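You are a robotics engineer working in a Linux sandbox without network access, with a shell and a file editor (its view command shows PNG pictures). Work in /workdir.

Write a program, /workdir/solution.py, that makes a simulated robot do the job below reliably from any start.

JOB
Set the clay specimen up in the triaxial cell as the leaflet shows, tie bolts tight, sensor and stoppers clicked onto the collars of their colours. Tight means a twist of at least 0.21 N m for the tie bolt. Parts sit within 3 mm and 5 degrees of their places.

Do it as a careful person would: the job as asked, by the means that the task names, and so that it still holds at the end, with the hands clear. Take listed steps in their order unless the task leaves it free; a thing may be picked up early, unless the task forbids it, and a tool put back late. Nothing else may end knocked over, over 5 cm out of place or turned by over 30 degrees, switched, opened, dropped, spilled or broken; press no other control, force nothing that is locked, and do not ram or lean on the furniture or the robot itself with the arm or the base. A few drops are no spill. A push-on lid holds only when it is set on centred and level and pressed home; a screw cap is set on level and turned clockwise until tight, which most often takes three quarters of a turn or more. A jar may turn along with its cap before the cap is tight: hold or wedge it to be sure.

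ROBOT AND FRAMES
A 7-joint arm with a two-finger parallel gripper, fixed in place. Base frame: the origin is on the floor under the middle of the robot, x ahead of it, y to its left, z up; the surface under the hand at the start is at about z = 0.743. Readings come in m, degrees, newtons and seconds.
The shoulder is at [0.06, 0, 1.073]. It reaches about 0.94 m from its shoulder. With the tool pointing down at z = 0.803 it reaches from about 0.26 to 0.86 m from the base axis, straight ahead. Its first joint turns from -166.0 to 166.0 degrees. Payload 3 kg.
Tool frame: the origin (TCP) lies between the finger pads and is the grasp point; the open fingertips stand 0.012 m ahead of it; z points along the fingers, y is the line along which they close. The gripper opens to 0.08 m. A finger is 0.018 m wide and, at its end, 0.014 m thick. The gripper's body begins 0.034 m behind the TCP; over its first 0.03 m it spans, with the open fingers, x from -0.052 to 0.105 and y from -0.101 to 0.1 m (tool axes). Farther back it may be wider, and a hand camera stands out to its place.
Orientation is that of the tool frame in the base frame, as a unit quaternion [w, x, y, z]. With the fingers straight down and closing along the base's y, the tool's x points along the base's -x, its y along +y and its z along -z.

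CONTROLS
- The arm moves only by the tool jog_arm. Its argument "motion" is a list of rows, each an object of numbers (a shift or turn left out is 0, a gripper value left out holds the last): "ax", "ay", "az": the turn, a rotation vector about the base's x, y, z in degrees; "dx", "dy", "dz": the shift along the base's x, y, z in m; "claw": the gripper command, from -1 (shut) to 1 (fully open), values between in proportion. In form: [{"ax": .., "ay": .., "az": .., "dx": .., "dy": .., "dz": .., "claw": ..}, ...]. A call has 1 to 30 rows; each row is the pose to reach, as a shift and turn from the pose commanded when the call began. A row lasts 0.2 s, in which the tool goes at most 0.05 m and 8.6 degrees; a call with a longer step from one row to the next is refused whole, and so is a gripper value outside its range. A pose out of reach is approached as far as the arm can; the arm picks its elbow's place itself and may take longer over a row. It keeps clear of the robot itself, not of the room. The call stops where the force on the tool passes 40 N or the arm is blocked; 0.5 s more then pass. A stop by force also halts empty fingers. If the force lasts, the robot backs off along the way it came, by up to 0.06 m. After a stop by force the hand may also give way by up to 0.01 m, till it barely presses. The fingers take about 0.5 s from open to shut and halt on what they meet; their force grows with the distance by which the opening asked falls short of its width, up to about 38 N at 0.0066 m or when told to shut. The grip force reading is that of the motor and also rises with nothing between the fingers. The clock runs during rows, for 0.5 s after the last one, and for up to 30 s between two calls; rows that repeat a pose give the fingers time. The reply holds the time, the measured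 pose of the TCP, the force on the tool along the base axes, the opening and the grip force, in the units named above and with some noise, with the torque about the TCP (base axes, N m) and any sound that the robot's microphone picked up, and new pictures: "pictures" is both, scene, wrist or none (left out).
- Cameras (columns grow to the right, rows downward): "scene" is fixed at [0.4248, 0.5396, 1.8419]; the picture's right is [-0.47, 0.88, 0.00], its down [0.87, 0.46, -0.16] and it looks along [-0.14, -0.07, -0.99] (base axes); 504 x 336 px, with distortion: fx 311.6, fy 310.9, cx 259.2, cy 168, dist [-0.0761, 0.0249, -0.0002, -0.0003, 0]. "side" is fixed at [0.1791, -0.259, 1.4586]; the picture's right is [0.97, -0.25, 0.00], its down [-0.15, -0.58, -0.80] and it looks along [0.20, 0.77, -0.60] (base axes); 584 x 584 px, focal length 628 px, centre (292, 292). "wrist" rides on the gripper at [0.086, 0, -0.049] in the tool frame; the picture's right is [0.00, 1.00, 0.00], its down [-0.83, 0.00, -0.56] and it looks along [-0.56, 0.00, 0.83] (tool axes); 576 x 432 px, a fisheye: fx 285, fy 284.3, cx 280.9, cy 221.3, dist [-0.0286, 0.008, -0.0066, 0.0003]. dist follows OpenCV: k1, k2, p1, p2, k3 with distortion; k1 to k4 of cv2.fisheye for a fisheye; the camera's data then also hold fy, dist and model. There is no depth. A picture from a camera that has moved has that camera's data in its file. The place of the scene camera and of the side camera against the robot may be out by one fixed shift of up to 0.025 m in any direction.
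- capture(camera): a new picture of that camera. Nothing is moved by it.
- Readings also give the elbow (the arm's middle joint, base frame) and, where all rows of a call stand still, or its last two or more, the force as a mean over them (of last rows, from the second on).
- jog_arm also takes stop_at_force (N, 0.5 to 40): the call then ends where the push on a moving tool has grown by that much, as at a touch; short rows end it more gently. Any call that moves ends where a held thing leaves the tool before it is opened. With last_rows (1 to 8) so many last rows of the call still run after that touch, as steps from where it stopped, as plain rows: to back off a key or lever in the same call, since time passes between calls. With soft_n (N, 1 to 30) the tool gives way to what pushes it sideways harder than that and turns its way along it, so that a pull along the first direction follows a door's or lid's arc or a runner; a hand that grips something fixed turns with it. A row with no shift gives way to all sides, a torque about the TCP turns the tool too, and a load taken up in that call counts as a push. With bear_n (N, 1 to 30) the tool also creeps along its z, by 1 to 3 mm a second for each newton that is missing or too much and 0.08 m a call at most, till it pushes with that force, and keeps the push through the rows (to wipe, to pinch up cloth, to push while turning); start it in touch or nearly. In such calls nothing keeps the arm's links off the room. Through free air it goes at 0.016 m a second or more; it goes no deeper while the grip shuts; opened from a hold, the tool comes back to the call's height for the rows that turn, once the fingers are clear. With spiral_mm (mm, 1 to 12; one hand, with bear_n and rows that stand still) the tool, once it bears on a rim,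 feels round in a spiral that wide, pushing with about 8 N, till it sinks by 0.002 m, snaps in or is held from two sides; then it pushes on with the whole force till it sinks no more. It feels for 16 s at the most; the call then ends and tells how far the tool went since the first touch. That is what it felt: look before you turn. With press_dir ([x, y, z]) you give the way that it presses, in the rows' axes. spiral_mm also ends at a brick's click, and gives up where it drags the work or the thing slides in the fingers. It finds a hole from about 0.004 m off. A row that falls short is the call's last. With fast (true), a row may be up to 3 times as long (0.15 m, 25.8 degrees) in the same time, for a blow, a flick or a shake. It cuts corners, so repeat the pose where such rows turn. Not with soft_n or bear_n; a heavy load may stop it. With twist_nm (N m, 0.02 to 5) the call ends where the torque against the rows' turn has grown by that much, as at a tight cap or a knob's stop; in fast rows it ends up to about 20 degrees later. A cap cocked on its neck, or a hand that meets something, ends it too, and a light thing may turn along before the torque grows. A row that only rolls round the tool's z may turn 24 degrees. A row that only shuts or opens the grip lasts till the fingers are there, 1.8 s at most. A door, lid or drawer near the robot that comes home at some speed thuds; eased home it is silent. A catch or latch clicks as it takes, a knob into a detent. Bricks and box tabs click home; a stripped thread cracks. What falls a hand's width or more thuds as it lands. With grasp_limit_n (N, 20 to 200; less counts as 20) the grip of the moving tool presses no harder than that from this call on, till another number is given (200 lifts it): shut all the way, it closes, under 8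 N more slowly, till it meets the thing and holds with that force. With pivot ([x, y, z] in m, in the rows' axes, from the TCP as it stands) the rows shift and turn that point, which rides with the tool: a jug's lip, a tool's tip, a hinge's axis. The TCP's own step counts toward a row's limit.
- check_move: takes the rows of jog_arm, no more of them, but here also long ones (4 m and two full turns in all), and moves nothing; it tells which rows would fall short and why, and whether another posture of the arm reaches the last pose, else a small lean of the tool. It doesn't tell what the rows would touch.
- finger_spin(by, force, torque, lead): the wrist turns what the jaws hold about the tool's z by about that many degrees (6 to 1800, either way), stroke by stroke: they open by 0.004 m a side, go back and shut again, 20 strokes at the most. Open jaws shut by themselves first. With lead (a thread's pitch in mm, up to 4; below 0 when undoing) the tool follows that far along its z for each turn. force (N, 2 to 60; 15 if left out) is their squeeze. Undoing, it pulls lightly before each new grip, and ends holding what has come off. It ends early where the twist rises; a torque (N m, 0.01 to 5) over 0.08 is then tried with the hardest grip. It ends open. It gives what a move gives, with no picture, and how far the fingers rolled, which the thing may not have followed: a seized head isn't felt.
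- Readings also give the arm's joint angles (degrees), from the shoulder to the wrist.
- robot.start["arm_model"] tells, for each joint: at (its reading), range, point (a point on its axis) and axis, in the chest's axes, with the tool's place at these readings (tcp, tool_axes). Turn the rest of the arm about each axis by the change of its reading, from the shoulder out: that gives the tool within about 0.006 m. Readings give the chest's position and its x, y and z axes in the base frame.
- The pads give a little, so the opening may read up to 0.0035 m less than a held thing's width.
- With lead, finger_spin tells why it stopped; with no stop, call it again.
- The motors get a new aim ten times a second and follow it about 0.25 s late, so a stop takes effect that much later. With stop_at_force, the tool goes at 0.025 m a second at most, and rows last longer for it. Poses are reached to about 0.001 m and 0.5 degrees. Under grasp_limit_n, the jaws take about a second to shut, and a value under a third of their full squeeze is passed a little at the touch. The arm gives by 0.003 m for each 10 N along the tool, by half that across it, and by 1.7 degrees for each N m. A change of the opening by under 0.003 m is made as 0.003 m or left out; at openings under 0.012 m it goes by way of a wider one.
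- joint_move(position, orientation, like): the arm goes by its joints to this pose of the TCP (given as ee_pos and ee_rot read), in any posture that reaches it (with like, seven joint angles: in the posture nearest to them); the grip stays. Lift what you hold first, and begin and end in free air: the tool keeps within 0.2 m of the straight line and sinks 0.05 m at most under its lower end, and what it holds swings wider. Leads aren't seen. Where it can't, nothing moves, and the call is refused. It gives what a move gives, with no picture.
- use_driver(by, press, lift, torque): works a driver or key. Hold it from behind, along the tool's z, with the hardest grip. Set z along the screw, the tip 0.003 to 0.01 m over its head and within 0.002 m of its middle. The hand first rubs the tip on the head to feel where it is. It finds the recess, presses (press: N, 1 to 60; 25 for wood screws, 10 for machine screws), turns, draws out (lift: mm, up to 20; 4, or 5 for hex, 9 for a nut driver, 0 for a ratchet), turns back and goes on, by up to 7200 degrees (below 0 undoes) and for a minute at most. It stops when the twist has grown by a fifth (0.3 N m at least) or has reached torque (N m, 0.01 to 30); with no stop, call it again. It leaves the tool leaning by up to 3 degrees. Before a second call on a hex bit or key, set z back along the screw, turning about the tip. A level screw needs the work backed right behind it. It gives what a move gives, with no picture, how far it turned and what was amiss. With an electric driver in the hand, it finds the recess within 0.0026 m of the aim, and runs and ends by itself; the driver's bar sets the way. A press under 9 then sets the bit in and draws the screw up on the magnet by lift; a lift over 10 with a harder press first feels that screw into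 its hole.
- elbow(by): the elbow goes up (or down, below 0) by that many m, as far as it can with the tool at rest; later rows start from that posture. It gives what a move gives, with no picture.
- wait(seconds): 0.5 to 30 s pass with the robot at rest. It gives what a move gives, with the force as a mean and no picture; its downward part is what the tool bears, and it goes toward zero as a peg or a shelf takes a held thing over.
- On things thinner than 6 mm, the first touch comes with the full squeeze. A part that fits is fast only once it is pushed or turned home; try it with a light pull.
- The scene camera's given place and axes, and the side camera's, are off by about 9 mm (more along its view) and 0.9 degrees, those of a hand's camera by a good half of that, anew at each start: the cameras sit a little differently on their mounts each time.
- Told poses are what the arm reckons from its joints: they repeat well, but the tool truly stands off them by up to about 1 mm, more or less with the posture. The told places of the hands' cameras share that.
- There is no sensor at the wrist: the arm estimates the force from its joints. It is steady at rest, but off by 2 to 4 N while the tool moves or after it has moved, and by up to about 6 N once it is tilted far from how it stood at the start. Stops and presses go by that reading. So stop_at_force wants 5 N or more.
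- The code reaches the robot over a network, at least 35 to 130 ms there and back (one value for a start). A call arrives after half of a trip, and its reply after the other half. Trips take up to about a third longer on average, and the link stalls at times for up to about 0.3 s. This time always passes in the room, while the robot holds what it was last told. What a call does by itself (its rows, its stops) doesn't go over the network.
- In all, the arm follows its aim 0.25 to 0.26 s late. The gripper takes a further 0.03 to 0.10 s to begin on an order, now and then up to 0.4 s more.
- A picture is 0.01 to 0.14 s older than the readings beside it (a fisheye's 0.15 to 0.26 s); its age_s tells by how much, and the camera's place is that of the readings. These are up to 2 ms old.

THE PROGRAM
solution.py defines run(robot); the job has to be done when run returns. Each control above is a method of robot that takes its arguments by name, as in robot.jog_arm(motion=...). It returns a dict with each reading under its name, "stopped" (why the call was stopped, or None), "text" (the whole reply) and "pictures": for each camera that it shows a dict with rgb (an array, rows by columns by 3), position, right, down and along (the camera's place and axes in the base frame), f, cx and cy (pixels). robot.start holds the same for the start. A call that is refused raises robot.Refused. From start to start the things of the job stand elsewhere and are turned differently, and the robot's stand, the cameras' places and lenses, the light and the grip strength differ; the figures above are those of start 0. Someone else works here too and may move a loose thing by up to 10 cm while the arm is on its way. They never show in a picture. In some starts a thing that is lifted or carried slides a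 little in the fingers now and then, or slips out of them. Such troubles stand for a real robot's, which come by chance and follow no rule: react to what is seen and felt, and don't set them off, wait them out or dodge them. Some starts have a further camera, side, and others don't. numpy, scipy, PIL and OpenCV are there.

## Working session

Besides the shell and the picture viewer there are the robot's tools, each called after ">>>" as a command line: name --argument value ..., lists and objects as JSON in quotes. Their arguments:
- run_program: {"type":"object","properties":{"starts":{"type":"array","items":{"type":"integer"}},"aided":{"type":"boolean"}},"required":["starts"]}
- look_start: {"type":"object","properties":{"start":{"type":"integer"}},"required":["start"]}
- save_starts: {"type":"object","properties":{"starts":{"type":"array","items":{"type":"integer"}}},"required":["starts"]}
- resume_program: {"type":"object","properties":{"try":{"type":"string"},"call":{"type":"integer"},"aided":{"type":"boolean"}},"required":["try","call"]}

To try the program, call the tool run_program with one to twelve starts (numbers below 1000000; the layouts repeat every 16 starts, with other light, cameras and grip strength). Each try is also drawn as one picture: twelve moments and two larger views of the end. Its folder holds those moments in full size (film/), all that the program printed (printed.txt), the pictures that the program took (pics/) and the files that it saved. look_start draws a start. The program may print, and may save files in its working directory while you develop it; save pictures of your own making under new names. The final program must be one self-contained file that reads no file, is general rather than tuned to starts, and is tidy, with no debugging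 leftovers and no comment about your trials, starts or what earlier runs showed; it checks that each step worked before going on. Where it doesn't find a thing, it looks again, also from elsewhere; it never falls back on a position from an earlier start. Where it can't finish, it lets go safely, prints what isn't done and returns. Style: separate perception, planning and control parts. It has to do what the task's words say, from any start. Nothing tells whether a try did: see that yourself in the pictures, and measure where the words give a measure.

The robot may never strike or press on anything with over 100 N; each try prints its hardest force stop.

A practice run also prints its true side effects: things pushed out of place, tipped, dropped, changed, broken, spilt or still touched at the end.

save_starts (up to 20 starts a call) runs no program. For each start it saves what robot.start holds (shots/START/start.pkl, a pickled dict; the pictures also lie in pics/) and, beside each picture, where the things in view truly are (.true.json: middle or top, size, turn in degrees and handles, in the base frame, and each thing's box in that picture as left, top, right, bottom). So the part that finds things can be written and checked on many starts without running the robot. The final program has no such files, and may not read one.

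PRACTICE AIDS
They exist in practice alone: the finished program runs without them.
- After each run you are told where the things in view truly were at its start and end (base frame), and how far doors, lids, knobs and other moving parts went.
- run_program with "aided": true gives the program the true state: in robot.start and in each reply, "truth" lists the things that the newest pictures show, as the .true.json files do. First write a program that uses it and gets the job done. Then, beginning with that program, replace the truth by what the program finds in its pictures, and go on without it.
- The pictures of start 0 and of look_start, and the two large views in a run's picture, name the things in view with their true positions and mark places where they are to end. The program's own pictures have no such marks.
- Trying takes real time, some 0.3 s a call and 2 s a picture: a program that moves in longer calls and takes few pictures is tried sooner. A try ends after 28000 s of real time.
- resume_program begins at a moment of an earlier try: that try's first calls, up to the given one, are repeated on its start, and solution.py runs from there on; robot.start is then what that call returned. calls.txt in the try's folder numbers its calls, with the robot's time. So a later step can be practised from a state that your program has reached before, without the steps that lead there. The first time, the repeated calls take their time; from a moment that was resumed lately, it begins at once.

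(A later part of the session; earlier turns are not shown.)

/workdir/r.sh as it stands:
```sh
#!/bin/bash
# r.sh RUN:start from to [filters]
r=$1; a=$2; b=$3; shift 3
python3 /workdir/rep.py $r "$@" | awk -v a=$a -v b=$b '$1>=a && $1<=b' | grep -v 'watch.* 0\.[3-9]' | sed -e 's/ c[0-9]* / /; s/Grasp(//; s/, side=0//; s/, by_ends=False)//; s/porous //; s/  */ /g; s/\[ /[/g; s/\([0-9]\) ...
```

```bash
cd /workdir && cat src/f_scene.py
```

```text
ROUGH_BENCH = 0.743  # as the task gives it
REACH = 0.98
SPREAD = 0.7  # how far from the base the parts are looked for
# Match scores, as multiples of the score at which a thing counts as seen:
LIKELY = 0.65  # will do where the thing is expected
CLEAR = 1.55  # needs no look elsewhere
PLAIN = 2.0  # cannot be bettered
LOW_LIFT = 15 * MM


def bulk(part):
    """The part's coloured or thickest solid, as a shape of its own."""
    body = copy.copy(next((solid for solid in part.shape.solids if solid.colour), part.shape.solids[-1]))
    body.edges = "bts"
    return Shape(body)


def flipped(part, T):
    return T @ pose(part.length * MM * UP, turn(y=180))


def rests(part, lying):
    """The poses in which a part can rest over a place."""
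    if lying:
        (body,), foot = bulk(part).solids, part.shape.solids[0]
        lean = np.degrees(np.arctan2(body.radius - foot.radius, body.bottom)) if body.bottom > 0.05 else 0.0
        return [pose(body.radius * UP, turn(z=yaw) @ turn(y=90 - lean)) @ pose(-(body.bottom + body.top) / 2 * UP)
                for yaw in range(0, 180 if part.reversible else 360, 20 if part.length < 60 else 5)]
    on_its_cap = [flipped(part, np.eye(4))] * (part.rolls and not part.reversible)
    return [pose(rotation=turn(z=yaw)) for yaw in (range(0, 120, 8) if part.shape is HEAD else [0])] + on_its_cap


def held_point(part, T):
    return apply(T, part.hold * MM * UP)


def is_by_ends(grip):
    """Whether the fingers close along the part's axis. A grip is its pose in the tool's frame."""
    return abs(grip[1, 2]) > 0.7


def hold_of(part, grip):
    """Where along its axis the fingers have a part, and how wide it is between them."""
    holds = [(part.length / 2, part.length)] if is_by_ends(grip) else [(part.hold, part.width), *part.waists]
    return MM * np.array(min(holds, key=lambda hold: np.linalg.norm(apply(grip, hold[0] * MM * UP))))


def span(part, grip):
    """How far apart the pads are when they touch a part: farther if it lies askew between them."""
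    skew = np.arcsin(abs(grip[1, 2]) * (not is_by_ends(grip)))
    return (hold_of(part, grip)[1] + 18 * MM * np.sin(skew)) / np.cos(skew)


def fills(part, grip, gap):
    """Whether shut fingers that have halted at this gap can have the part between them."""
    return max(hold_of(part, grip)[1] - 5 * MM, 1.2 * MM) < gap < span(part, grip) + 4 * MM


def squared_up(part, grip):
    """The grip after the flat pads have centred the part between them."""
    axis, point = grip[:3, 2], apply(grip, hold_of(part, grip)[0] * UP)
    grip = turned_about(grip, point, aligning(axis, axis * ((0, 1, 0) if is_by_ends(grip) else (1, 0, 1))))
    return shifted(grip, (0, np.sign(point[1]) * part.rim * MM - point[1], 0))


def find_grip(part, grip, views, down):
    """How a part sits in the fingers, from views in the tool's frame, in which `down` is given too.

    One camera hardly tells how far off the part is, so it is taken to slide downward unless it plainly went otherwise.
    """
    pads = pose(part.depth * MM * UP, aligning(UP, down * (1, 0, 1)))
    step = np.degrees(MM / part.shape.radius)
    most = 0 if part.shape is BALL or is_by_ends(grip) else min(25 * step, 40)
    swings = [turn(y=angle) for angle in steps_about_zero(most, step)]
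    cants = [turn(x=angle) for angle in steps_about_zero(4, step)]
    spacing = MM + part.shape.radius / 100

    def evidence(T, shifts, seen_in):
        found, shown = map(sum, zip(*(edge_support(part.shape, T, shifts, view, (), spacing) for view in seen_in)))
        return found - 0.2 * shown, shown

    def fitted(T, sideways, swing):
        slack = (max(sideways / 3, 0.06), 0.3, 3, 2 if part.rim else 0.5, swing, 2)
        T = fit(part.shape, T, views, slack, (6, 4, 3, 2, 1.5, 1, 1), axes=pads)
        return T, *evidence(T, np.zeros((1, 3)), views)

    grip, merit, shown = fitted(grip, 0, 0.03)
    for turns, sideways, seen_in, lead in ((cants, 0, views, 0.15), (swings, 0, views, 0.15),
                                           (swings, 9, views[-1:], 0.25)):
        shifts = MM * grid(steps_about_zero(sideways, 1), [0], np.arange(-5, 16)) @ pads[:3, :3].T
        swung = [turned_about(grip, pads[:3, 3], R) for R in turns]
        table = np.array([evidence(T, shifts, seen_in)[0] for T in swung])
        row, column = np.unravel_index(table.argmax(), table.shape)
        other, other_merit, _ = fitted(shifted(swung[row], shifts[column]), sideways, 2)
        note("grip", part.name, None, float(merit[0]), float(other_merit[0]), shown, ((other[:3, 3] - grip[:3, 3]) / MM).round(1), angle_between(other[:3, 2], grip[:3, 2]))
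        if other_merit > merit + lead * shown:
            grip, merit = other, other_merit
    return grip


class Scene:
    """What the pictures tell about the things on the bench."""

    def __init__(self, tool, wrist_picture):
        self.kinds = cell_parts()
        self.parts = [part for kind in self.kinds.values() for part in kind]
        self.base, self.holder = Thing("cell base", BASE), Thing("parts holder", HOLDER)
        self.leaflet = Thing("leaflet", LEAFLET)
        self.things = [self.base, self.leaflet, self.holder] + self.parts
        self.held = self.grip = None  # the part in the fingers, and its pose in the tool's frame
        self.glances = []  # the latest views of the held part in the tool's frame, each after the tool's pose
        self.bench = ROUGH_BENCH
        self.spots = []  # where things have stood, so that the bench surely goes on there
        self.hunches = {}  # the outcome of the latest search for each thing, as (score, pose)
        self.false_alarms = collections.Counter()  # how often each thing was missed and then found unmoved
        self.told_mounts = [inverse(tool) @ View(wrist_picture).told]
        self.correction = np.eye(4)

    # ---- what is known

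    @property
    def lost(self):
        """The things whose place is not known, the plainest first."""
        lost = [thing for thing in self.things if thing.pose is None and thing is not self.held]
        return sorted(lost, key=lambda thing: (thing in self.parts, thing.shape is not HEAD, -thing.sure))

    @property
    def floor(self):
        """The height under which the hand must not go: it stays over whatever is lost."""
        return self.bench + max([thing.shape.points[:, 2].max() for thing in self.lost], default=0.0)

    @property
    def told_mount(self):
        mounts = np.array(self.told_mounts)
        return pose(mounts[:, :3, 3].mean(0), Rotation.from_matrix(mounts[:, :3, :3]).mean().as_matrix())

    @property
    def mount(self):
        return self.told_mount @ self.correction

    def known(self, without=None):
        return [(thing.shape, thing.pose) for thing in self.things if thing.pose is not None and thing is not without]

    def seats(self, part):
        return [self.base.pose @ pose(MM * np.array(part.seat), turn(z=angle)) for angle in part.turns]

    def nests(self, part):
        """The empty places for a part in the holder."""
        nests = [self.holder.pose @ pose(MM * np.array(place)) for place in HOLDER_PLACES.get(part.shape, ())]
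        return [nest for nest in nests if all(distance(nest, T) > 10 * MM for _, T in self.known())]

    @contextlib.contextmanager
    def supposing(self, poses):
        """Lets things stand elsewhere while a plan is weighed."""
        real = {thing: thing.pose for thing in poses}
        try:
            for thing in poses:
                thing.pose = poses[thing]
            yield
        finally:
            for thing in poses:
                thing.pose = real[thing]

    def before(self, part):
        return self.parts[:self.parts.index(part)]

    def on_top_of(self, part):
        """The parts on the cell that are in the way to this one's seat, the uppermost last."""
        tower = self.before(self.kinds["plugs"][0])
        later = [] if part.shape is BOLT else tower[self.parts.index(part) + 1:]
        return [other for other in later if other.carrier is self.base]

    def at_turn_of(self, part):
        """Supposes that all the parts before this one sit on their seats."""
        return self.supposing({other: self.seats(other)[0] for other in self.before(part)})

    def lift(self, part, carrier):
        """How far a part has to go straight up to come free."""
        if carrier is self.base:
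            return part.rise * MM
        return 0.048 if carrier is self.holder and part.shape is BOLT else LOW_LIFT

    def gaps(self, points):
        return np.min([shape.gap_to(apply(inverse(T), points)) for shape, T in self.known()], axis=0)

    def has_room(self, part, T):
        """Whether a part can be at T without reaching into something else."""
        return self.gaps(apply(T, part.shape.points)).min() > -3 * MM

    def worktop(self):
        """Two corners of a rectangle that surely lies on the bench, in the cell base's frame."""
        spots = apply(inverse(self.base.pose), self.spots)
        return spots.min(0), spots.max(0)

    def brink(self, points):
        """How near points come to that rectangle's front or sides: 0 well within it, 1 on its edge."""
        (low, high), (x, y, _) = self.worktop(), apply(inverse(self.base.pose), points).T
        return np.maximum(1 - np.min([y - low[1], x - low[0], high[0] - x], axis=0) / 0.06, 0.0)

    def move(self, thing, T):
        """Gives a thing a new pose, and takes along what it carries."""
        old = thing.last_seen if thing.pose is None else thing.pose
        for part in self.parts:
            if part.carrier is thing:
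                part.pose = T @ inverse(old) @ part.pose
        thing.pose = T

    def lose(self, thing):
        thing.last_seen, thing.pose, thing.carrier = thing.pose, None, None
        if thing in self.parts:
            thing.seated = False

    def take(self, part, view, gap):
        """Notes that the fingers have shut on a part, which may have shifted it on its support."""
        grip = inverse(view.tool) @ part.pose
        grip = squared_up(part, grip) if gap < hold_of(part, grip)[1] + 4 * MM else grip
        foot = pose(grip[:3, 3], aligning(UP, -view.tool[2, :3] * (1, 0, 1)))
        shift, lean = (0.06, 2) if part.shape is BOLT and part.carrier else (3, 0.03)
        self.held, self.glances = part, []
        self.lose(part)
        self.grip = fit(part.shape, grip, [view.carried_to(np.eye(4), self.known())],
                        (shift, 0.3, 0.06, 0.03, lean, 2), (4, 3, 2, 1.5, 1, 1), axes=foot)
        note("in hand", part.name, view.tool @ self.grip, -1.0, view.tool @ grip)

    def release(self, T, carrier=None):
        self.held.pose, self.held.carrier = T, carrier
        self.held = self.grip = None

    def view(self, picture, tool, gap):
        view = View(picture)
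        self.told_mounts.append(inverse(tool) @ view.told)
        view.pose = view.told @ self.correction
        view.tool = view.told @ inverse(self.told_mount)
        view.cover = [(Shape(*fingers(gap), *PALM), view.tool)]
        return view

    # ---- searching

    def calibrate(self, views):
        """Finds the base, the bench's height and how the camera sits; tells whether they fit."""
        base = self.base.pose
        if base is None:
            _, base = best_of(find_base(view, self.bench) for view in views[:2])
        correction, base = calibrate(views, base, self.correction, self.told_mount, self.base.pose is None)
        note("cal", "cell base", base, match_score(BASE, base, views))
        if match_score(BASE, base, views) < self.base.sure or abs(base[2, 3] - ROUGH_BENCH) > 0.03:
            return False
        for thing in self.things:
            if thing.pose is not None:
                thing.pose = raised(thing.pose, base[2, 3] - self.bench)
        self.correction, self.base.pose, self.bench = correction, base, base[2, 3]
        return True

    def places(self, centre, radius):
        """Free places round a centre, on the bench or on the boards that lie on it."""
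        places = np.r_[centre[:2], self.bench] + square_of_shifts(radius, 4 * MM)
        local = apply(inverse(self.base.pose), places)
        places = places[(np.linalg.norm(places[:, :2] - centre[:2], axis=1) < radius)
                        & (np.linalg.norm(places[:, :2], axis=1) < REACH) & (np.abs(local[:, 1]) < 0.36)]
        places[self.gaps(places + 6 * MM * UP) < 0, 2] += 10.5 * MM
        return places[self.gaps(places + 6 * MM * UP) > 3 * MM]

    def search(self, thing, views, radius, need=1.0):
        """Looks for a lost thing within the radius of where it was last seen."""
        if thing in self.parts:
            score, T, carrier = self.find_part(thing, views, radius)
        else:
            score, T, carrier = *find_moved(thing.shape, thing.last_seen, views), None
        note("search", thing.name, T, score, carrier and carrier.name)
        self.hunches[thing] = score, T
        if score > need * thing.sure:
            self.false_alarms[thing] += distance(T, thing.last_seen) < 4 * MM and radius > 0.1
            self.move(thing, T)
            thing.carrier = carrier
            self.spots.append(T[:3, 3])

    def find_part(self, part, views, radius):
        """The best match for a part, as (score, pose, carrier). A less usual rest has to match better."""
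        centre, reach = apply(part.last_seen, part.shape.middle), radius + part.shape.radius
        best = best_of([(*NO_MATCH, None)]
                       + [(*self.measure_near(part, T, views), carrier) for T, carrier in self.haunts(part)])
        for look in (self.likeliest, self.tumbled):
            score, T = look(part, views, centre, reach) if best[0] < PLAIN * part.sure else NO_MATCH
            if score > 1.07 * best[0]:
                best = score, T, self.base if self.is_near_seat(part, T) else None
        return best

    def is_near_seat(self, part, T):
        """Whether a part at T has got stuck on the way to its seat."""
        return (part.seat is not None and tilt(T) < 20
                and np.linalg.norm(held_point(part, T) - held_point(part, self.seats(part)[0])) < 20 * MM)

    def haunts(self, part):
        """The nests and the seat into which a part may have fallen, as (pose, carrier)."""
        haunts = [(nest, self.holder) for nest in self.nests(part)]
        if part.seat and all(other.seated for other in self.before(part)):
            haunts += [(seat, self.base) for seat in self.seats(part)[:1] if flat_distance(seat, part.last_seen) < 0.1]
        return haunts

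    def likeliest(self, part, views, centre, radius):
        """The best match for a part that stands or lies flat within a circle, as (score, pose)."""
        places, best = self.places(centre, radius), NO_MATCH
        mostly_lies = part in self.kinds["plugs"]
        may_lie = part.rolls and (part.shape is not WALL or radius < SPREAD)  # it is too faint to tell from afar
        for lying in (mostly_lies, not mostly_lies)[:1 + may_lie]:
            if best[0] < CLEAR * part.sure:
                found = candidates(part.shape, rests(part, lying), places, views, self.known())
                best = best_of([best] + [(score if self.has_room(part, T) else 0.7 * score, T) for score, T in found])
        note("likeliest", part.name, best[1], best[0])
        return best

    def tumbled(self, part, views, centre, radius):
        """The best match for a part that has come to rest in any way, on or against other things."""
        if part.shape in (WALL, BALL):  # too faint to tell from what they would lie on
            return NO_MATCH
        body, square = bulk(part), square_of_shifts(radius, 4 * MM)
        flat = square[np.linalg.norm(square, axis=1) < radius] + np.r_[centre[:2], self.bench]
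        middles = np.vstack([flat + height * MM * UP for height in np.arange(2, part.length + 70, 4)])
        gaps = np.minimum(self.gaps(middles), middles[:, 2] - self.bench)
        thickness = min(np.ptp(body.points, axis=0))
        middles = middles[(gaps > thickness / 2 - 2 * MM) & (gaps < body.radius + 2 * MM)]
        found = [(score, flipped(part, T) if part.reversible and tilt(T) > 90 else T)
                 for score, T in find_tumbled(part.shape, body, middles, views, self.known()) if self.has_room(part, T)]
        note("tumbled", part.name, None, [round(f[0], 2) for f in found], len(middles))
        return best_of(found)

    def find_furnishings(self, views):
        """Finds the leaflet, and the holder with the parts in it."""
        if self.leaflet.pose is None:
            score, T = find_leaflet(views, self.base.pose)
            self.leaflet.pose = T if score > self.leaflet.sure else None
        if self.holder.pose is None and self.holder.last_seen is None:
            places = self.places(self.base.pose[:3, 3], SPREAD)
            score, T = find_holder(places[places[:, 2] < self.bench + MM], views, self.known())
            if score > self.holder.sure:
                self.holder.pose = T
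                self.spots.append(T[:3, 3])
                self.read_holder(views)

    def read_holder(self, views):
        parts = [part for part in self.parts if part.shape in HOLDER_PLACES]
        for part in parts:
            part.pose, part.carrier = self.nests(part)[0], self.holder
        for part in parts:
            near = best_views(views, part.pose[:3, 3], 4) or views
            if part.shape is not BALL and not self.confirm(part, near, near):
                self.lose(part)

    def guess(self, views):
        """Notes for each lost part where on the whole bench a closer look is most worth while."""
        parts = self.lost
        for part in parts:
            score, T = best_of([self.likeliest(part, views, self.base.pose[:3, 3], SPREAD),
                                self.hunches.pop(part, NO_MATCH)])
            part.pose = T if score > LIKELY * part.sure else None
        for part in parts:
            if part.pose is not None:
                self.lose(part)

    def read_collars(self, views):
        """Gives each stopper and the sensor the collar of its colour as its seat."""
        ring = np.array([9.5 * direction(angle) for angle in range(0, 360, 30)])

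        def likeness(part, collar):
            points = apply(self.base.pose, MM * (ring + (*collar, 30.3)))
            return sum(sample(view.colours[part.shape.solids[1].colour], view.project(points)).mean()
                       for view in best_views(views, points[0], 4))

        plugs = self.kinds["plugs"]
        for part, collar in zip(plugs, max(itertools.permutations(COLLARS),
                                           key=lambda order: sum(map(likeness, plugs, order)))):
            part.seat = (*collar, 31.5)

    # ---- close looks

    def missing(self, view):
        """The things that the view would show plainly at their places, but does not."""
        gone = []
        for thing in [self.base] if self.held else self.things:
            if thing.pose is None or thing.carrier is self.base or thing.shape is BALL or self.false_alarms[thing] > 1:
                continue
            others = self.known(thing)
            veils = [(Shape(*shape.solids), T) for shape, T in others if shape.clear and thing in self.parts]
            near = view.pixel_size(thing.pose[:3, 3]) < 1.6 * MM
            if near and share_shown(thing.shape, thing.pose, view, others + veils) > 0.6:
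                score, _ = best_match(thing.shape, [thing.pose], square_of_shifts(3 * MM, 0.75 * MM), [view], others)
                note("watch", thing.name, None, score)
                if score < 0.4 * thing.sure:
                    gone.append(thing)
        return gone

    def confirm(self, part, views, proofs, reach=6 * MM):
        """Measures a part anew near where it is taken to be, and tells whether the proofs show it there."""
        others = self.known(part)
        _, T = best_match(part.shape, [part.pose], square_of_shifts(reach, MM), views, others)
        upright = (20, 20, 1 if part.shape is BALL else 0.1, FIXED, FIXED, 10)
        T = fit(part.shape, T, views, LEANING if part.shape is BOLT and part.carrier else upright, hidden_by=others)
        score = match_score(part.shape, T, proofs, others)
        note("confirm", part.name, T, score)
        if score > LIKELY * part.sure:
            part.pose = T
        return score > LIKELY * part.sure

    def measure_near(self, part, near, views):
        """The best match for a part that is a few millimetres off a pose in any way, as (score, pose)."""
        others, side = self.known(part), steps_about_zero(6 * MM, 1.2 * MM)
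        if part.shape is BALL:  # it rests in the dimple and hides it, or it has rolled off
            shifts = square_of_shifts(1.5 * MM, 0.5 * MM)
            score = match_scores(BALL, near, shifts, views, others).max()
            return score * (score > match_scores(DIMPLE, near, shifts, views).max()), near
        results = []
        for heights, favour in ((np.arange(-1, 2), 1.0), (np.arange(2.5, part.lip + 4, 1.5), 0.9)):
            _, T = best_match(part.shape, [near], grid(side, side, MM * heights), views, others)
            T = fit(part.shape, T, views, ANY_WAY, (2, 1.5, 1, 1), others, pose(held_point(part, T)))
            sunk = T[2, 3] < near[2, 3] - 3 * MM  # then it is the support that matches
            results.append((0.0 if sunk else favour * match_score(part.shape, T, views, others), T))
        return best_of(results)

    def follow_base(self, views, least_shift=0.0):
        """Measures the base anew, in case it has been nudged."""
        others = self.known(self.base)
        T = fit(BASE, self.base.pose, views, reaches=(5, 3, 2, 1.5, 1, 1), hidden_by=others)
        note("base", "cell base", T, match_score(BASE, T, views, others), self.base.pose)
        if match_score(BASE, T, views, others) > self.base.sure and distance(T, self.base.pose) > least_shift:
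            self.move(self.base, T)

    def check_seat(self, part, views):
        """Measures a part that was left on its seat, and notes whether it sits there."""
        if sum(share_shown(part.shape, part.pose, view, self.known(part)) for view in views) < 0.5:
            part.seated = True  # covered by other parts
            return
        score, T = self.measure_near(part, part.pose, views)
        shift, twist = held_point(part, T) - held_point(part, part.pose), turn_vector(T[:3, :3] @ part.pose[:3, :3].T)
        note("seat", part.name, T, score, (shift / MM).round(1), np.linalg.norm(twist))
        loose = part in self.kinds["stack"]  # the others' seats centre them
        aside, need = (2.1 * MM, 1.3) if loose else (4 * MM, LIKELY)
        part.seated = bool(np.hypot(*shift[:2]) < aside and abs(shift[2]) < 2.3 * MM and np.linalg.norm(twist) < 3.5)
        if score < need * part.sure:
            self.lose(part)
        elif not part.seated:
            part.pose = T

    def gauge_bolt(self, bolt, view):
        """How far a tie bolt has gone into its thread."""
        others, seat = self.known(bolt), self.seats(bolt)[0]
        _, T = best_match(BOLT, [seat], grid([0.0], [0.0], np.arange(-10, 6, 0.5) * MM), [view], others)
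        T = fit(BOLT, T, [view], (0.1, 0.1, 5, FIXED, FIXED, FIXED), hidden_by=others)
        note("gauge", bolt.name, T, match_score(BOLT, T, [view], others), seat)
        bolt.pose = at_height(seat, T[2, 3])
        return seat[2, 3] - T[2, 3]

    def measure_grip(self, view):
        """Measures how the held part sits in the fingers, by this view and the last ones from near by."""
        self.glances = [glance for glance in self.glances[-2:] if distance(glance[0], view.tool) < 0.06]
        self.glances.append((view.tool, view.carried_to(np.eye(4), self.known())))
        before = self.grip
        self.grip = find_grip(self.held, self.grip, [glance[1] for glance in self.glances], -view.tool[2, :3])
        note("in hand", self.held.name, view.tool @ self.grip, match_score(self.held.shape, self.grip, [self.glances[-1][1]]), view.tool @ before)
        view.cover.append((self.held.shape, view.tool @ self.grip))
```

```bash
cd /workdir && cat src/g_plan.py | head -c 29500
```

```text
# ======================================================================================
# Planning
# ======================================================================================

FREE = 25 * MM  # the clearance at which the hand counts as in free air
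TIGHT = 14 * MM
AMPLE = 40 * MM
PLAY = 12 * MM  # how much wider than a part the fingers are on their way to and from it
PAD_REACH = 10  # mm: how far ahead of the TCP a part can still be held
MOST_LEAN = 60.0  # of the hand
PITCHES = (0, 10, -10, 20, -20, 30, -30, 40, -48, -52)  # of the hand at a grasp
MOST_DEAD_ENDS = 30  # so many stances without a way out end a search
JOINT_MARGIN = 6.0
MAST = (-0.17, 0.18)  # the pole on the robot's own stand
LEAST_BEND = 30.0  # of the elbow: the arm is at full stretch just under this


class Kinematics:
    """The arm's joints, from the robot's own description. Postures come in rows of seven."""

    def __init__(self, start):
        model = start["arm_model"]
        chest = pose(start["chest position"], np.array(start["chest axes"]).T)
        self.zero = np.array(model["at"], float)
        self.low, self.high = np.array(model["range"], float).T
        self.low[3] = max(self.low[3], LEAST_BEND)
        self.middle = (self.low + self.high) / 2
        self.points = apply(chest, model["point"])
        self.axes = unit(np.array(model["axis"]) @ chest[:3, :3].T)
        self.crosses = np.cross(np.eye(3), self.axes[:, None])
        tool_axes = Rotation.from_matrix(np.array(model["tool_axes"]).T).as_matrix()
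        self.tool = chest @ pose(model["tcp"], tool_axes)
        self.shoulder = self.points[0]

    def forward(self, postures):
        """The tool's rotation and place, and a point on each joint's axis with that axis."""
        R, p = np.tile(np.eye(3), (len(postures), 1, 1)), 0.0
        points, axes = np.empty((2, len(postures), 7, 3))
        for i, K in enumerate(self.crosses):
            points[:, i], axes[:, i] = R @ self.points[i] + p, R @ self.axes[i]
            change = np.radians(postures[:, i] - self.zero[i])[:, None, None]
            R = R @ (np.eye(3) + np.sin(change) * K + (1 - np.cos(change)) * (K @ K))
            p = points[:, i] - R @ self.points[i]
        return R @ self.tool[:3, :3], R @ self.tool[:3, 3] + p, points, axes

    def tool_pose(self, joints):
        R, p, _, _ = self.forward(joints[None])
        return pose(p[0], R[0])

    def links(self, joints):
        """The middles and radii of balls that cover the wrist and the forearm."""
        _, _, (points,), (axes,) = self.forward(joints[None])
        shares = grid([0, 0.15, 0.3, 0.45, 0.6, 0.8, 1], [-1, 0, 1])
        sideways = 0.072 * shares[:, 1:] * (1 - shares[:, :1]) * axes[5]
        return points[5] + shares[:, :1] * (points[3] - points[5]) + sideways, 0.062 + 0.05 * shares[:, 0]

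    def bearing(self, point):
        return heading(np.asarray(point)[:2] - self.shoulder[:2])

    def margin(self, postures):
        return np.minimum(postures - self.low, self.high - postures).min(-1)

    def mast_gap(self, postures):
        points = self.forward(postures)[2]
        elbow = np.stack([points[:, 2], points[:, 3], (points[:, 3] + points[:, 4]) / 2], axis=1)
        return np.linalg.norm(elbow[..., :2] - MAST, axis=2).min(1)

    def solve(self, goal, seeds):
        """The postures near the seeds that reach the goal, clear of the joints' ends and the mast."""
        postures = np.array(seeds, float)
        for _ in range(25):
            R, p, points, axes = self.forward(postures)
            twist = 0.5 * np.cross(R, goal[:3, :3], axis=-2).sum(-1)
            error = np.c_[goal[:3, 3] - p, 0.3 * twist]
            there = np.linalg.norm(error, axis=1) < 3e-4
            if there.all():
                break
            J = np.concatenate([np.cross(axes, p[:, None] - points), 0.3 * axes], axis=2)
            step = np.degrees(J @ np.linalg.solve(J.swapaxes(1, 2) @ J + 1e-4 * np.eye(6), error[..., None]))[..., 0]
            step *= 25.0 / np.maximum(np.abs(step).max(1, keepdims=True), 25.0)
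            postures = self.middle + wrap(postures + step - self.middle)
        return postures[there & (self.mast_gap(postures) > 0.17) & (self.margin(postures) > JOINT_MARGIN)]

    def follow(self, goal, joints):
        """The posture that the arm comes to on a short way from these joints, or None."""
        return next(iter(self.solve(goal, [joints])), None)

    def strain(self, joints):
        return abs(joints[2]) / 40 + abs(joints[4]) / 120 + max(0.0, 25 - self.margin(joints)) / 10

    def postures(self, goal):
        """The postures that reach the goal, the easiest first."""
        bearing = self.bearing(apply(goal, (0, 0, -0.2)))
        roll = bearing - heading(goal[:3, 1]) + 90
        seeds = [(bearing - 0.6 * swing, 35, swing, 100, twist, 45, roll - twist)
                 for swing in (0, 35, -35) for twist in (0, 70, -70, 135, -135)]
        return sorted((joints for joints in self.solve(goal, seeds) if abs(joints[2]) < 75), key=self.strain)


@functools.cache
def finger_skin(gap):
    return Shape(*fingers(gap)).skin(5 * MM)


class Room:
    """The things to keep clear of, for one gap of the fingers and perhaps a load in them."""

    BODY = Shape(*PALM, *WRIST).skin(12 * MM)

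    def __init__(self, arm, floor, things, gap, load=None):
        self.arm, self.floor = arm, floor
        self.things = [(shape, inverse(T), apply(T, shape.middle)) for shape, T in things]
        self.tips = finger_skin(round(gap, 3))
        self.loaded = load is not None
        self.load = load if self.loaded else self.tips

    def gap(self, points, radii=0.0):
        radii = np.broadcast_to(radii, len(points))
        least = min(AMPLE, (points[:, 2] - radii).min() - self.floor)
        for shape, back, middle in self.things:
            near = np.linalg.norm(points - middle, axis=1) - radii < shape.radius + max(least, 0)
            if near.any():
                least = min(least, (shape.gap_to(apply(back, points[near])) - radii[near]).min())
        return float(least)

    def finger_clearance(self, tool):
        return self.gap(apply(tool, self.tips))

    def body_clearance(self, tool, joints=None):
        body = self.gap(apply(tool, self.BODY))
        return body if joints is None else min(body, self.gap(*self.arm.links(joints)))

    def clearances(self, tool, joints):
        return np.array([self.body_clearance(tool, joints), self.finger_clearance(tool),
                         self.gap(apply(tool, self.load))])


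@dataclass
class Stance:
    """A pose of the tool with the posture for it."""

    tool: np.ndarray
    joints: np.ndarray
    cost: float = 0.0  # how awkward it is


@dataclass
class Grasp:
    """How the hand is held to take a part: across it, at one side of its rim, or by its ends."""

    yaw: float
    pitch: float
    hold: float  # mm along the part's axis
    side: int = 0
    by_ends: bool = False
    shift: tuple = (0, 0, 0)  # mm: toward the yaw, sideways and up
    roll: float = 0.0  # a lean to the side
    skew: float = 0.0  # a turn against the part, which is then pinched between the edges of the pads
    cost: float = 0.0

    def rotation(self, T):
        """The hand's rotation for a part at T; it is set square to one that does not stand upright."""
        R = hand_rotation(self.yaw, self.pitch)
        along = T[:3, 2] * (T[:3, 2] @ R[:, 1])
        square = aligning(R[:, 1], along if self.by_ends else R[:, 1] - along) @ R
        return turn(z=self.skew) @ square @ turn(x=self.roll)

    def slant(self, T):
        """How far the hand will lean when it holds the part upright."""
        return angle_between(self.rotation(T)[:, 2], -T[:3, 2])


class Planner:
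    """Chooses grasps, viewpoints and the ways between them. It moves nothing."""

    def __init__(self, start, scene):
        self.arm, self.scene = Kinematics(start), scene
        self.variety = 0  # grows with each setback, so that a step is not tried the same way again
        self.dice = np.random.default_rng(0)

    def whim(self):
        return self.variety * self.dice.random()

    def room(self, gap, without=None, grip=None):
        """The room round the hand; with a grip, the part left out is the load."""
        load = None if grip is None else apply(grip, without.shape.points)
        return Room(self.arm, self.scene.floor, self.scene.known(without), gap, load)

    def inward(self, tool):
        return -direction(self.arm.bearing(tool[:3, 3]))

    # ---- ways

    def way_out(self, stance, room):
        """The stance in free air at the end of a straight way from this one, or None."""
        first = room.clearances(stance.tool, stance.joints)
        if first.min() >= FREE:
            return stance
        back, inward = -stance.tool[:3, 2], self.inward(stance.tool)
        ways = [UP, back, UP + 0.5 * inward, UP + 2 * inward]
        ways += [UP + slope * direction(angle) for slope in (0.6, 0.2, 2) for angle in range(0, 360, 45)]
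        for longest, way in itertools.product((0.065, 0.3) if room.loaded else (0.3,), unit(np.array(ways))):
            joints = stance.joints
            for length in np.arange(0.01, longest, 0.01):
                tool = shifted(stance.tool, length * way)
                joints = self.arm.follow(tool, joints)
                if joints is None:
                    break
                gaps = room.clearances(tool, joints)
                if (gaps < np.minimum(first, 5 * MM) - 0.7 * MM).any():
                    break
                if gaps.min() >= FREE:
                    return Stance(tool, joints)
        return None

    def stopovers(self, stance):
        """The stance's posture, and postures over it: straight up, drawn in, or raised by the shoulder."""
        stops = [stance.joints]
        for height in self.scene.bench + np.array([0.08, 0.12, 0.16, 0.2, 0.28, 0.34, 0.39, 0.44, 0.52]):
            if height > stance.tool[2, 3]:
                tools = [shifted(at_height(stance.tool, height), pull * self.inward(stance.tool))
                         for pull in (0.0, 0.06, 0.12, 0.2)]
                stops += [joints for tool in tools for joints in self.arm.solve(tool, [stance.joints])][:3]
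        return stops + [stance.joints - by * np.array([0, 1, 0, 0.2, 0, 0, 0]) for by in (12, 24, 36)]

    def leg(self, start, end):
        """The postures from one to another, a short swing apart. A load keeps to the straight line, over the bench."""
        postures = np.linspace(start, end, int(np.abs(end - start)[:6].max() / (30 if self.scene.held else 40)) + 2)
        turns, places = self.arm.forward(postures)[:2]
        if self.scene.held:
            for i, place in enumerate(np.linspace(places[0], places[-1], len(places))):
                postures[i] = next(iter(self.arm.solve(pose(place, turns[i]), [postures[i]])), postures[i])
        return postures

    def leg_clearance(self, leg, room):
        """The least clearance on a leg; its first and last steps may be a little tighter."""
        postures = np.vstack([np.linspace(a, b, int(np.abs(b - a).max() / 2) + 3) for a, b in zip(leg, leg[1:])])
        off_mast = self.arm.mast_gap(postures)
        if off_mast.min() < min(off_mast[0], 0.17) - 0.03 or self.arm.margin(leg[-1]) < 0:
            return 0.0
        least = AMPLE
        for step in sorted(range(len(postures)), key=lambda step: step % 8):
            gap = room.clearances(self.arm.tool_pose(postures[step]), postures[step]).min()
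            least = min(least, gap / (0.7 if min(step, len(postures) - 1 - step) < 4 else 1))
            if least < TIGHT:
                break
        return least

    def hazard(self, places, steps):
        """How badly a load may fare if it falls on a way: from a height, off the bench, or behind the cell."""
        points = np.linspace(places[:-1], places[1:], 9).reshape(-1, 3)
        behind = ramp(apply(inverse(self.scene.base.pose), points)[:, 1], -0.02, 0.05) * self.scene.held.rolls
        return np.average(3 * points[:, 2] + 0.3 * self.scene.brink(points) ** 2 + 0.8 * behind,
                          weights=np.tile(steps + 1e-6, 9))

    def route(self, start, end, room):
        """The postures to swing through between two stances in free air."""
        def length(way):
            turns, places = self.arm.forward(np.array(way))[:2]
            steps = np.linalg.norm(np.diff(places, axis=0), axis=1)
            leans = sum(map(angle_between, turns[:-1, :, 2], turns[1:, :, 2]))
            return steps.sum() + leans / 100 + (self.hazard(places, steps) if room.loaded else 0.0)

        @functools.cache
        def clearance(a, b):
            return self.leg_clearance(self.leg(np.array(a), np.array(b)), room)

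        ways = sorted(([start.joints, up, down, end.joints]
                       for up, down in itertools.product(self.stopovers(start), self.stopovers(end))), key=length)
        for wanted, way in itertools.product((FREE, TIGHT), ways):
            legs = [(a, b) for a, b in zip(way, way[1:]) if a is not b]
            if all(clearance(tuple(a), tuple(b)) >= wanted for a, b in legs[-1:] + legs[:-1]):
                return [joints for a, b in legs for joints in self.leg(a, b)[1:]]
        raise Failure("there is no clear way for the hand")

    # ---- viewpoints

    def viewpoint(self, point, yaw, pitch, away, room, hidden_by=()):
        """A stance in free air from which the camera sees the point, as near the wish as can be."""
        changes = itertools.product(range(-180, 180, 15), (0, 10, 20, 30, -10), (0, 0.04, 0.08, 0.15), (0, 12, 24))
        scales = np.array([30, 10, 0.05, 12])
        changes = sorted(changes, key=lambda change: (np.abs(change) / scales).sum() + self.whim())
        for more_yaw, more_pitch, farther, aside in changes[:900]:
            R = hand_rotation(yaw + more_yaw, pitch + more_pitch)
            sight = R @ self.scene.mount[:3, :3] @ turn(x=aside)[:, 2]
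            eye = point - (away + farther) * sight
            tool = pose(eye - R @ self.scene.mount[:3, 3], R)
            if room.clearances(tool, None).min() < FREE or is_hidden(point[None], eye, hidden_by)[0]:
                continue
            for joints in self.arm.postures(tool)[:1]:
                if self.arm.strain(joints) < 2.5 and room.body_clearance(tool, joints) >= FREE:
                    return Stance(tool, joints)
        return None

    # ---- grasps

    def cramp(self, tool, room, rise):
        """A cost for how tight the hand's place is, there and on its way up; infinite if it hits."""
        tools = [raised(tool, height) for height in np.linspace(0, rise, int(rise / 0.04) + 2)]
        tips = min(room.finger_clearance(T) for T in tools)
        body = min(room.body_clearance(T) for T in tools) if tips > 0.5 * MM else 0
        return np.inf if body < 1.5 * MM else 20 * MM / body + 1.5 * MM / tips

    def stance(self, tool, empty, loaded, rise):
        """A stance at the tool pose that the hand can reach and leave both empty and loaded."""
        for joints in self.arm.postures(tool)[:4]:
            above = self.arm.follow(raised(tool, rise), joints)
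            if (above is not None and empty.gap(*self.arm.links(joints)) > 8 * MM
                    and self.way_out(Stance(tool, joints), empty)
                    and self.way_out(Stance(raised(tool, rise), above), loaded)):
                return Stance(tool, joints)
        return None

    def ranked(self, options, part, rise):
        """Of (cost, tool, part's pose), those that leave the hand room, cheapest first, as (whole cost, number)."""
        queue = [(option[0] + self.whim(), number, 0) for number, option in enumerate(options)]
        heapq.heapify(queue)
        while queue:
            cost, number, stage = heapq.heappop(queue)
            _, tool, T = options[number]
            gap = span(part, inverse(tool) @ T) + PLAY
            if stage == 0:
                upright = angle_between(tool[:3, 2], -UP) < MOST_LEAN
                cost += self.cramp(tool, self.room(gap, part), rise) if upright else np.inf
            elif stage == 1:
                cost += min(map(self.arm.strain, self.arm.postures(tool)), default=np.inf)
            elif Room(self.arm, self.scene.floor, [(part.shape, T)], gap).clearances(tool, None).min() > 0.5 * MM:
                yield cost, number
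            if stage < 2 and np.isfinite(cost):
                heapq.heappush(queue, (cost, number, stage + 1))

    def best_stances(self, options, part, rise):
        """Of (cost, tool, part's pose), the stances that work, cheapest first, each with its number.

        With no rise, the part is not carried.
        """
        others, dead_ends = self.scene.known(part), 0
        room = functools.partial(Room, self.arm, self.scene.floor)
        for cost, number in self.ranked(options, part, rise):
            _, tool, T = options[number]
            grip = inverse(tool) @ T
            empty = room(others + [(part.shape, T)], span(part, grip) + PLAY)
            loaded = room(others, span(part, grip), apply(grip, part.shape.points)) if rise else empty
            if stance := self.stance(tool, empty, loaded, rise):
                yield Stance(tool, stance.joints, cost), number
            elif (dead_ends := dead_ends + 1) == MOST_DEAD_ENDS:
                return

    def grasp_pose(self, part, grasp):
        R = grasp.rotation(part.pose)
        offset = R @ (0, grasp.side * part.rim, -part.depth) + turn(z=grasp.yaw) @ grasp.shift
        tool = pose(apply(part.pose, grasp.hold * MM * UP) + offset * MM, R)
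        return self.off_bench(part, tool, inverse(tool) @ part.pose)

    def off_bench(self, part, tool, grip):
        """The tool's pose, raised till the fingertips clear the bench: shut, and open if the pads still reach."""
        shut, opened = (self.scene.bench + 1.5 * MM - apply(tool, finger_skin(gap))[:, 2].min()
                        for gap in (0, round(span(part, grip) + PLAY, 3)))
        return raised(tool, max(0.0, shut, min(opened, (PAD_REACH - part.depth) * MM)))

    def takings(self, part, grasps, lift):
        """Stances for taking the part, the best first, each with its grasp."""
        bearing = self.arm.bearing(part.pose[:3, 3])
        options = [(grasp.cost + abs(wrap(grasp.yaw - bearing)) / 360, self.grasp_pose(part, grasp), part.pose)
                   for grasp in grasps]
        return ((stance, grasps[number]) for stance, number in self.best_stances(options, part, lift))

    def settings(self, part, grip, places, rise):
        """Stances for setting the held part at the places, the best first, each with its place."""
        tools = [self.off_bench(part, place @ inverse(grip), grip) for place in places]
        options = [(0.0, tool, tool @ grip) for tool in tools]
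        return ((stance, places[number]) for stance, number in self.best_stances(options, part, rise))

    def seating(self, part, grip):
        return next(self.settings(part, grip, self.scene.seats(part), part.rise * MM), None)

    def taking_for_seat(self, part):
        """A stance and a grasp with which the part can also be set on its seat, or None."""
        tried = set()
        for stance, grasp in self.takings(part, raising_grasps(part), self.scene.lift(part, part.carrier)):
            likeness = grasp.pitch, grasp.side, round(grasp.yaw) % (360 / len(part.turns)), round(grasp.cost)
            if likeness not in tried and self.seating(part, inverse(stance.tool) @ part.pose):
                return stance, grasp
            tried.add(likeness)
        return None

    def taking(self, part):
        """A stance and a grasp that suit the part's seat, or else for putting it down elsewhere; or None."""
        plan = self.taking_for_seat(part)
        if not plan and part.reversible and is_lying(part.pose):
            part.pose = flipped(part, part.pose)
            plan = self.taking_for_seat(part)
        return plan or self.taking_aside(part, plain_grasps)

    def taking_aside(self, part, grasps):
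        return next(self.takings(part, grasps(part), self.scene.lift(part, part.carrier)), None)

    def screwing(self, bolt):
        """A stance for turning a tie bolt. The hand leans a little only where it does not reach otherwise."""
        for pitch in (0, 2, 4, 6, 9):
            for stance, _ in self.takings(bolt, [Grasp(yaw, pitch, bolt.hold) for yaw in range(0, 360, 15)], 0.0):
                return stance
        raise Failure(f"the hand has no room at the {bolt.name}")

    # ---- making room

    def will_be_hemmed_in(self, part):
        """Whether the growing cell will leave the hand no room at the part."""
        with self.scene.at_turn_of(part):
            return flat_distance(part.pose, self.scene.base.pose) < 0.2 and not self.taking(part)

    def hems_in(self, other, part, grasps):
        with self.scene.supposing({other: raised(other.pose, -1.0)}):
            return bool(self.taking_aside(part, grasps))

    def first_movable(self, parts):
        plans = ((part, self.taking_aside(part, plain_grasps)) for part in parts)
        return next(((part, *plan) for part, plan in plans if plan), None)

    def next_pick(self, part):
        """What to take at a part's turn, as (part, stance, grasp): itself or one that has to make room; or None."""
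        part = ([part] + self.scene.on_top_of(part))[-1]
        loose = sorted((other for other in self.scene.parts if other.carrier is None and other is not part),
                       key=lambda other: distance(other.pose, part.pose))
        if plan := self.taking(part):
            return self.first_movable(filter(self.will_be_hemmed_in, loose)) or (part, *plan)
        if pick := self.first_movable(other for other in loose if self.hems_in(other, part, plain_grasps)):
            return pick
        if plan := self.taking_aside(part, slight_grasps):
            return part, *plan
        return self.first_movable(other for other in loose[:3] if self.hems_in(other, part, slight_grasps))

    def free_spots(self, part):
        """Spots on the bench, the roomiest and handiest first."""
        scene = self.scene
        low, high = scene.worktop()
        spots = apply(scene.base.pose, grid(np.arange(low[0], high[0], 0.02), np.arange(low[1], high[1], 0.02), [0]))
        off_cell = np.linalg.norm(spots - scene.base.pose[:3, 3], axis=1) - 0.12
        room = np.minimum(scene.gaps(spots + 8 * MM * UP), off_cell)
        costs = (0.4 / np.maximum(room - part.shape.radius / 2, MM) + 2 * scene.brink(spots)
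                 + np.abs(np.linalg.norm((spots - self.arm.shoulder)[:, :2], axis=1) - 0.55) / 0.1
                 + np.linalg.norm(spots - part.last_seen[:3, 3], axis=1) / 0.3)
        chosen = []
        for spot in spots[np.argsort(costs + [self.whim() for _ in costs])]:
            if all(np.linalg.norm(spot - other) > 0.05 for other in chosen):
                chosen.append(spot)
        return chosen[:10]

    def cost_of_place(self, part, place):
        """How awkward a part will be to take from there; infinite if it hems in one that comes before it."""
        scene = self.scene
        with scene.supposing({part: place}):
            with scene.at_turn_of(part):
                plan = self.taking_for_seat(part)
            sooner = [other for other in scene.before(part)
                      if not other.seated and flat_distance(other.pose, place) < 0.45]
            return plan[0].cost if plan and (part.length < 60 or all(map(self.taking, sooner))) else np.inf

    def nesting(self, part, grip):
        """A stance and a place in the holder for the held part, or None."""
        places = [nest @ pose(rotation=turn(z=yaw)) for nest in self.scene.nests(part) for yaw in part.turns]
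        return next(self.settings(part, grip, places, self.scene.lift(part, self.scene.holder)), None)

    def is_free(self, part, place):
        """Whether a part would rest there clear of all else, with its foot well on the bench."""
        return (self.scene.gaps(apply(place, part.shape.points)).min() > 10 * MM
                and self.scene.brink(place[:3, 3]) < 1.3)

    def parking(self, part, grip):
        """A stance and a free place on the bench for the held part, or None. It is stood up if it can be."""
        plans = []
        for lying, spot in itertools.product((False, True)[part.shape is BOLT:], self.free_spots(part)):
            places = [shifted(rest, spot) for rest in parked_poses(part, grip, lying)]
            settings = self.settings(part, grip, [place for place in places if self.is_free(part, place)], LOW_LIFT)
            plans += [(stance.cost + self.cost_of_place(part, place), stance, place)
                      for stance, place in itertools.islice(settings, 12 if lying else 1)]
            if any(np.isfinite(plan[0]) for plan in plans):
                break
        return min(plans, key=lambda plan: plan[0])[1:] if plans else None


def parked_poses(part, grip, lying):
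    """The poses over a place in which a held part may be let go. One held upside down or on edge tips the last bit."""
    if not lying:
        return [pose(rotation=turn(z=yaw)) for yaw in range(0, 360, 30)]
    rest = rests(part, True)[0] @ pose(rotation=turn(z=-heading(grip[2])))
    tip = 21 * (grip[2, 2] > 0.55) if part.rolls else 35
    rest = turned_about(rest, apply(rest, bulk(part).middle), turn(y=tip))
    return [pose(rotation=turn(z=yaw)) @ rest for yaw in range(0, 360, 20)]


def plain_grasps(part):
    """The grasps for moving a part: from above if it lies, or else as nearly along its axis as can be."""
    T, sides = part.pose, (1, -1) if part.rim else (0,)
    if not is_lying(T):
        yaws = (tilt(T) > 8) * heading(T[:3, 2]) + np.arange(0, 360, 15)
        on_its_cap = tilt(T) > 90  # then it is taken aslant, to be laid down
        pitches, most = ((20, 30, 40, -48, -52), 180) if on_its_cap else (PITCHES, 45)
        return by_slant([Grasp(yaw, pitch, part.hold, side)
                         for yaw, pitch, side in itertools.product(yaws, pitches, sides)], T, most)
    yaw, holds = heading(T[:3, 2]), [waist[0] for waist in part.waists] + [part.hold]
    grasps = [Grasp(yaw + angle, pitch, hold, side, cost=abs(pitch) / 10 + holds.index(hold))
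              for angle, pitch, hold, side in itertools.product((0, 180), PITCHES, holds, sides)]
    return grasps + [Grasp(yaw + angle, pitch, part.length / 2, by_ends=True, cost=abs(pitch) / 10 + 1)
                     for angle, pitch in itertools.product((90, 270), PITCHES) if part.rolls and part.length < 60]


def by_slant(grasps, T, most):
    slants = [grasp.slant(T) for grasp in grasps]
    return [replace(grasp, cost=slant / 10) for grasp, slant in zip(grasps, slants) if slant < most]


def raising_grasps(part):
    """The grasps for standing a part up: a lying one is taken aslant, and the hand then leans the other way."""
    return by_slant([grasp for grasp in plain_grasps(part) if grasp.hold == part.hold], part.pose, 45)


def slight_grasps(part):
    """The grasps for a part that lies close beside something: with the edges of the pads, leaning, or askew."""
    shifts = np.vstack([grid([0, 4, -4, 7, -7], [0, 4, -4], [0]), grid([0, 4, -4], [0], [3.5, 6.5])])
    grasps = []
    for grasp in plain_grasps(part):
        skews = (0, 20, -20, 40, -40) if is_lying(part.pose) and abs(grasp.pitch) < 25 and not grasp.by_ends else (0,)
        grasps += [replace(grasp, shift=shift, cost=grasp.cost + np.abs(shift).sum() / 3)
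                   for shift in shifts if part.depth + shift[2] < PAD_REACH]
        turns = [*itertools.product((0, 11, -11), skews)] + [(18, 0), (-18, 0)] * is_lying(part.pose)
        grasps += [replace(grasp, roll=roll, skew=skew, cost=grasp.cost + (abs(roll) + abs(skew)) / 8)
                   for roll, skew in turns]
    return grasps


def sidesteps(tool):
    """The shifts at which to try a part that lands on an edge. Most lie along the camera's line of sight."""
    steps = (1.7, 0), (3.4, 0), (1.7, 60), (1.7, 120), (5.1, 0), (3, 30), (3, 90), (3, 150)
    return [np.zeros(3)] + [far * MM * direction(heading(tool[:3, 1]) + angle + side)
                            for far, angle in steps for side in (90, -90)]
```

```bash
cd /workdir && cat e.sh rec.py && ls runs | tail -10 && cat runs/030_start77/printed.txt | tail -20 && cat runs/030_start79/printed.txt | tail -20
```

```text
#!/bin/bash
# e.sh RUN:start from to [kinds]: compact episode listing
r=$1; a=$2; b=$3; shift 3
W=400 /workdir/r.sh $r $a $b ${@:-search confirm pick gap setback seat watch} | grep -v 'STOP' | sed -E 's/, by_ends=False//; s/, shift=\(0, 0, 0\)//; s/, roll=0(.0)?//; s/, skew=0(.0)?//; s/np.float64//g; s/(yaw=\(?-?[0-9]+)\.[0-9]+/\1/; s/, cost=[0-9.]*\)?//; s/setback .* in the /SB /' | cut -c1-${W:-130}


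# ---- development recorder ----
import pickle as _pk, time as _tm, traceback as _tb
class _Rec:
    def __init__(s,robot):
        s._r=robot; s.Refused=robot.Refused; s.start=robot.start; s._f=open('log.pkl','wb'); s._n=0; s._w('start',{},robot.start)
    def _w(s,name,kw,r):
        if isinstance(r,dict):
            r=dict(r)
            if r.get('pictures'):
                r['pictures']={c:dict(p,rgb=cv2.imencode('.png',p['rgb'],[cv2.IMWRITE_PNG_COMPRESSION,1])[1]) for c,p in r['pictures'].items()}
        _pk.dump((name,kw,r),s._f); s._f.flush()
    def __getattr__(s,name):
        f=getattr(s._r,name)
        def call(**kw):
            try: r=f(**kw)
            except s.Refused as e:
                s._w(name,kw,str(e)); raise
            s._w(name,kw,r); return r
        return call
_R=[None]
def note(kind,name,T,*rest):
    _R[0]._w('note',{},(kind,name,T,tuple(str(x) if isinstance(x,Grasp) else x for x in rest),_tm.process_time()))
_run=run
def run(robot):
    t=_tm.time(); c=_tm.process_time()
    _R[0]=_Rec(robot)
    try: _run(_R[0])
    except Exception as e:
        open('crash.txt','w').write(_tb.format_exc()); print('CRASH',repr(e)[:150],_tb.extract_tb(e.__traceback__)[-1].name)
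    finally: print('real',round(_tm.time()-t),'cpu',round(_tm.process_time()-c))
def _dump(j):
    S=j.scene; l=lambda T:None if T is None else np.asarray(T).tolist()
    return dict(things={t.name:(l(t.pose),getattr(t.carrier,'name',None),l(getattr(t,'seat',None)),l(t.last_seen),getattr(t,'seated',False)) for t in S.things},mount=l(S.told_mount),C=l(S.correction),held=S.held and S.held.name,grip=l(S.grip),
      spots=l(S.spots),torques=list(j.torques.values()),bench=float(S.bench))
def _restore(j,st):
    S=j.scene; N={t.name:t for t in S.things}; a=lambda T:None if T is None else np.array(T)
    for n,(T,c,seat,*more) in st['things'].items():
        N[n].pose=a(T); N[n].carrier=N.get(c)
        if more: N[n].last_seen=a(more[0])
        if isinstance(N[n],Part):
            if more: N[n].seated=more[1]
            if N[n].seat is None: N[n].seat=seat
    S.told_mounts=[a(st['mount'])]*50; S.correction=a(st['C']); S.held=N.get(st['held']); S.grip=a(st['grip'])
    S.spots=[np.r_[x[:2],0.74] for x in st.get('spots',[])]+([S.holder.pose[:3,3]] if S.holder.pose is not None else []); S.bench=st.get('bench') or S.base.pose[2,3]
    j.torques=dict(zip(j.torques,st.get('torques',[0,0,0])))
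    return N
if 'STATE' in globals():
    _init=Job.__init__
    def _i(s,robot):
        if not robot.start.get('pictures'): robot.start['pictures']=robot.capture(camera='wrist')['pictures']
        _init(s,robot); _restore(s,STATE)
    Job.__init__=_i
029_start71
029_start72
030_start60
030_start73
030_start74
030_start75
030_start76
030_start77
030_start78
030_start79
Setback while trying to find the parts: the loading piston was not found.
The cell is set up.
real 2943 cpu 482
Setback while trying to set the red stopper in: the red stopper did not go down.
The cell is set up.
real 2709 cpu 234
```

```bash
cd /workdir && ./e.sh 30:77 0 120 search likeliest tumbled setback step 2>&1 | cut -c1-220 | head -70
```

```text
0 t0 step find the parts 
20 t39 likeliest cell head err [-0.6 1 -0.2] tilt 0.0/0 yaw -0.5 0.748
20 t39 likeliest clay specimen err [-0.4 1 -0.2] tilt 0.0/0 0.877
20 t39 likeliest top platen err [0.2 0.4 -0.2] tilt 0.0/0 0.846
20 t39 likeliest loading piston err [0 0.3 -0.7] tilt 0.0/0 0.479
20 t39 likeliest blue stopper err [0.2 0.4 -0.3] tilt 90.0/90 0.497
20 t39 likeliest pressure sensor err [0.7 0.5 -0.3] tilt 90.0/90 0.649
20 t39 likeliest red stopper err [-0.7 -0.2 -0.3] tilt 90.0/90 0.436
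20 t39 likeliest cell wall err [0.3 0.4 -0.2] tilt 0.0/0 0.453
30 t83 likeliest cell head err [-0.3 0.5 -0.2] tilt 0.0/0 yaw -0.4 0.872
30 t83 search cell head err [-0.3 0.5 -0.2] tilt 0.0/0 yaw -0.4 0.872 None
39 t103 likeliest clay specimen err [-0.2 0.8 -0.2] tilt 0.0/0 0.914
39 t103 search clay specimen err [-0.2 0.8 -0.2] tilt 0.0/0 0.914 None
39 t103 likeliest top platen err [0.5 0.2 -0.2] tilt 0.0/0 0.924
39 t103 search top platen err [0.5 0.2 -0.2] tilt 0.0/0 0.924 None
39 t103 likeliest loading piston err [-0.5 0.4 -0.7] tilt 0.0/0 0.325
39 t103 tumbled loading piston [0.29, 0.16, 0.28, 0.07] 3030
39 t103 search loading piston err [-0.5 0.4 -0.7] tilt 0.0/0 0.325 None
47 t125 likeliest blue stopper err [0.1 0.5 -0.3] tilt 90.0/90 0.61
47 t125 tumbled blue stopper [0.61] 788
47 t125 search blue stopper err [0.1 0.5 -0.3] tilt 90.0/90 0.61 None
47 t125 likeliest pressure sensor err [0.8 0.9 -0.3] tilt 90.0/90 0.713
47 t125 search pressure sensor err [0.8 0.9 -0.3] tilt 90.0/90 0.713 None
55 t143 likeliest red stopper err [0.8 0.3 -0.3] tilt 90.0/90 0.606
55 t143 tumbled red stopper [0.61] 682
55 t143 search red stopper err [0.8 0.3 -0.3] tilt 90.0/90 0.606 None
55 t143 likeliest cell wall err [0.2 0.2 -0.2] tilt 0.0/0 0.45
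55 t143 search cell wall err [0.2 0.2 -0.2] tilt 0.0/0 0.45 None
55 t143 likeliest loading piston err [-0.2 0.3 -0.7] tilt 0.0/0 0.5
55 t143 likeliest loading piston err [-0.4 0.4 -0.7] tilt 0.0/0 0.29
55 t143 tumbled loading piston [0.29, 0.16, 0.27, 0.06, (0.11)] 3025
55 t143 search loading piston err [-0.4 0.4 -0.7] tilt 0.0/0 0.29 None
55 t143 setback find the parts the loading piston was not found
55 t143 step find the parts 
66 t190 likeliest loading piston err [0 0 -0.7] tilt 0.0/0 0.613
66 t190 tumbled loading piston [] 52980
66 t190 search loading piston err [0 0 -0.7] tilt 0.0/0 0.613 None
78 t241 step check the cell 
78 t241 step set the lower disc in 
106 t291 step set the clay specimen in 
```

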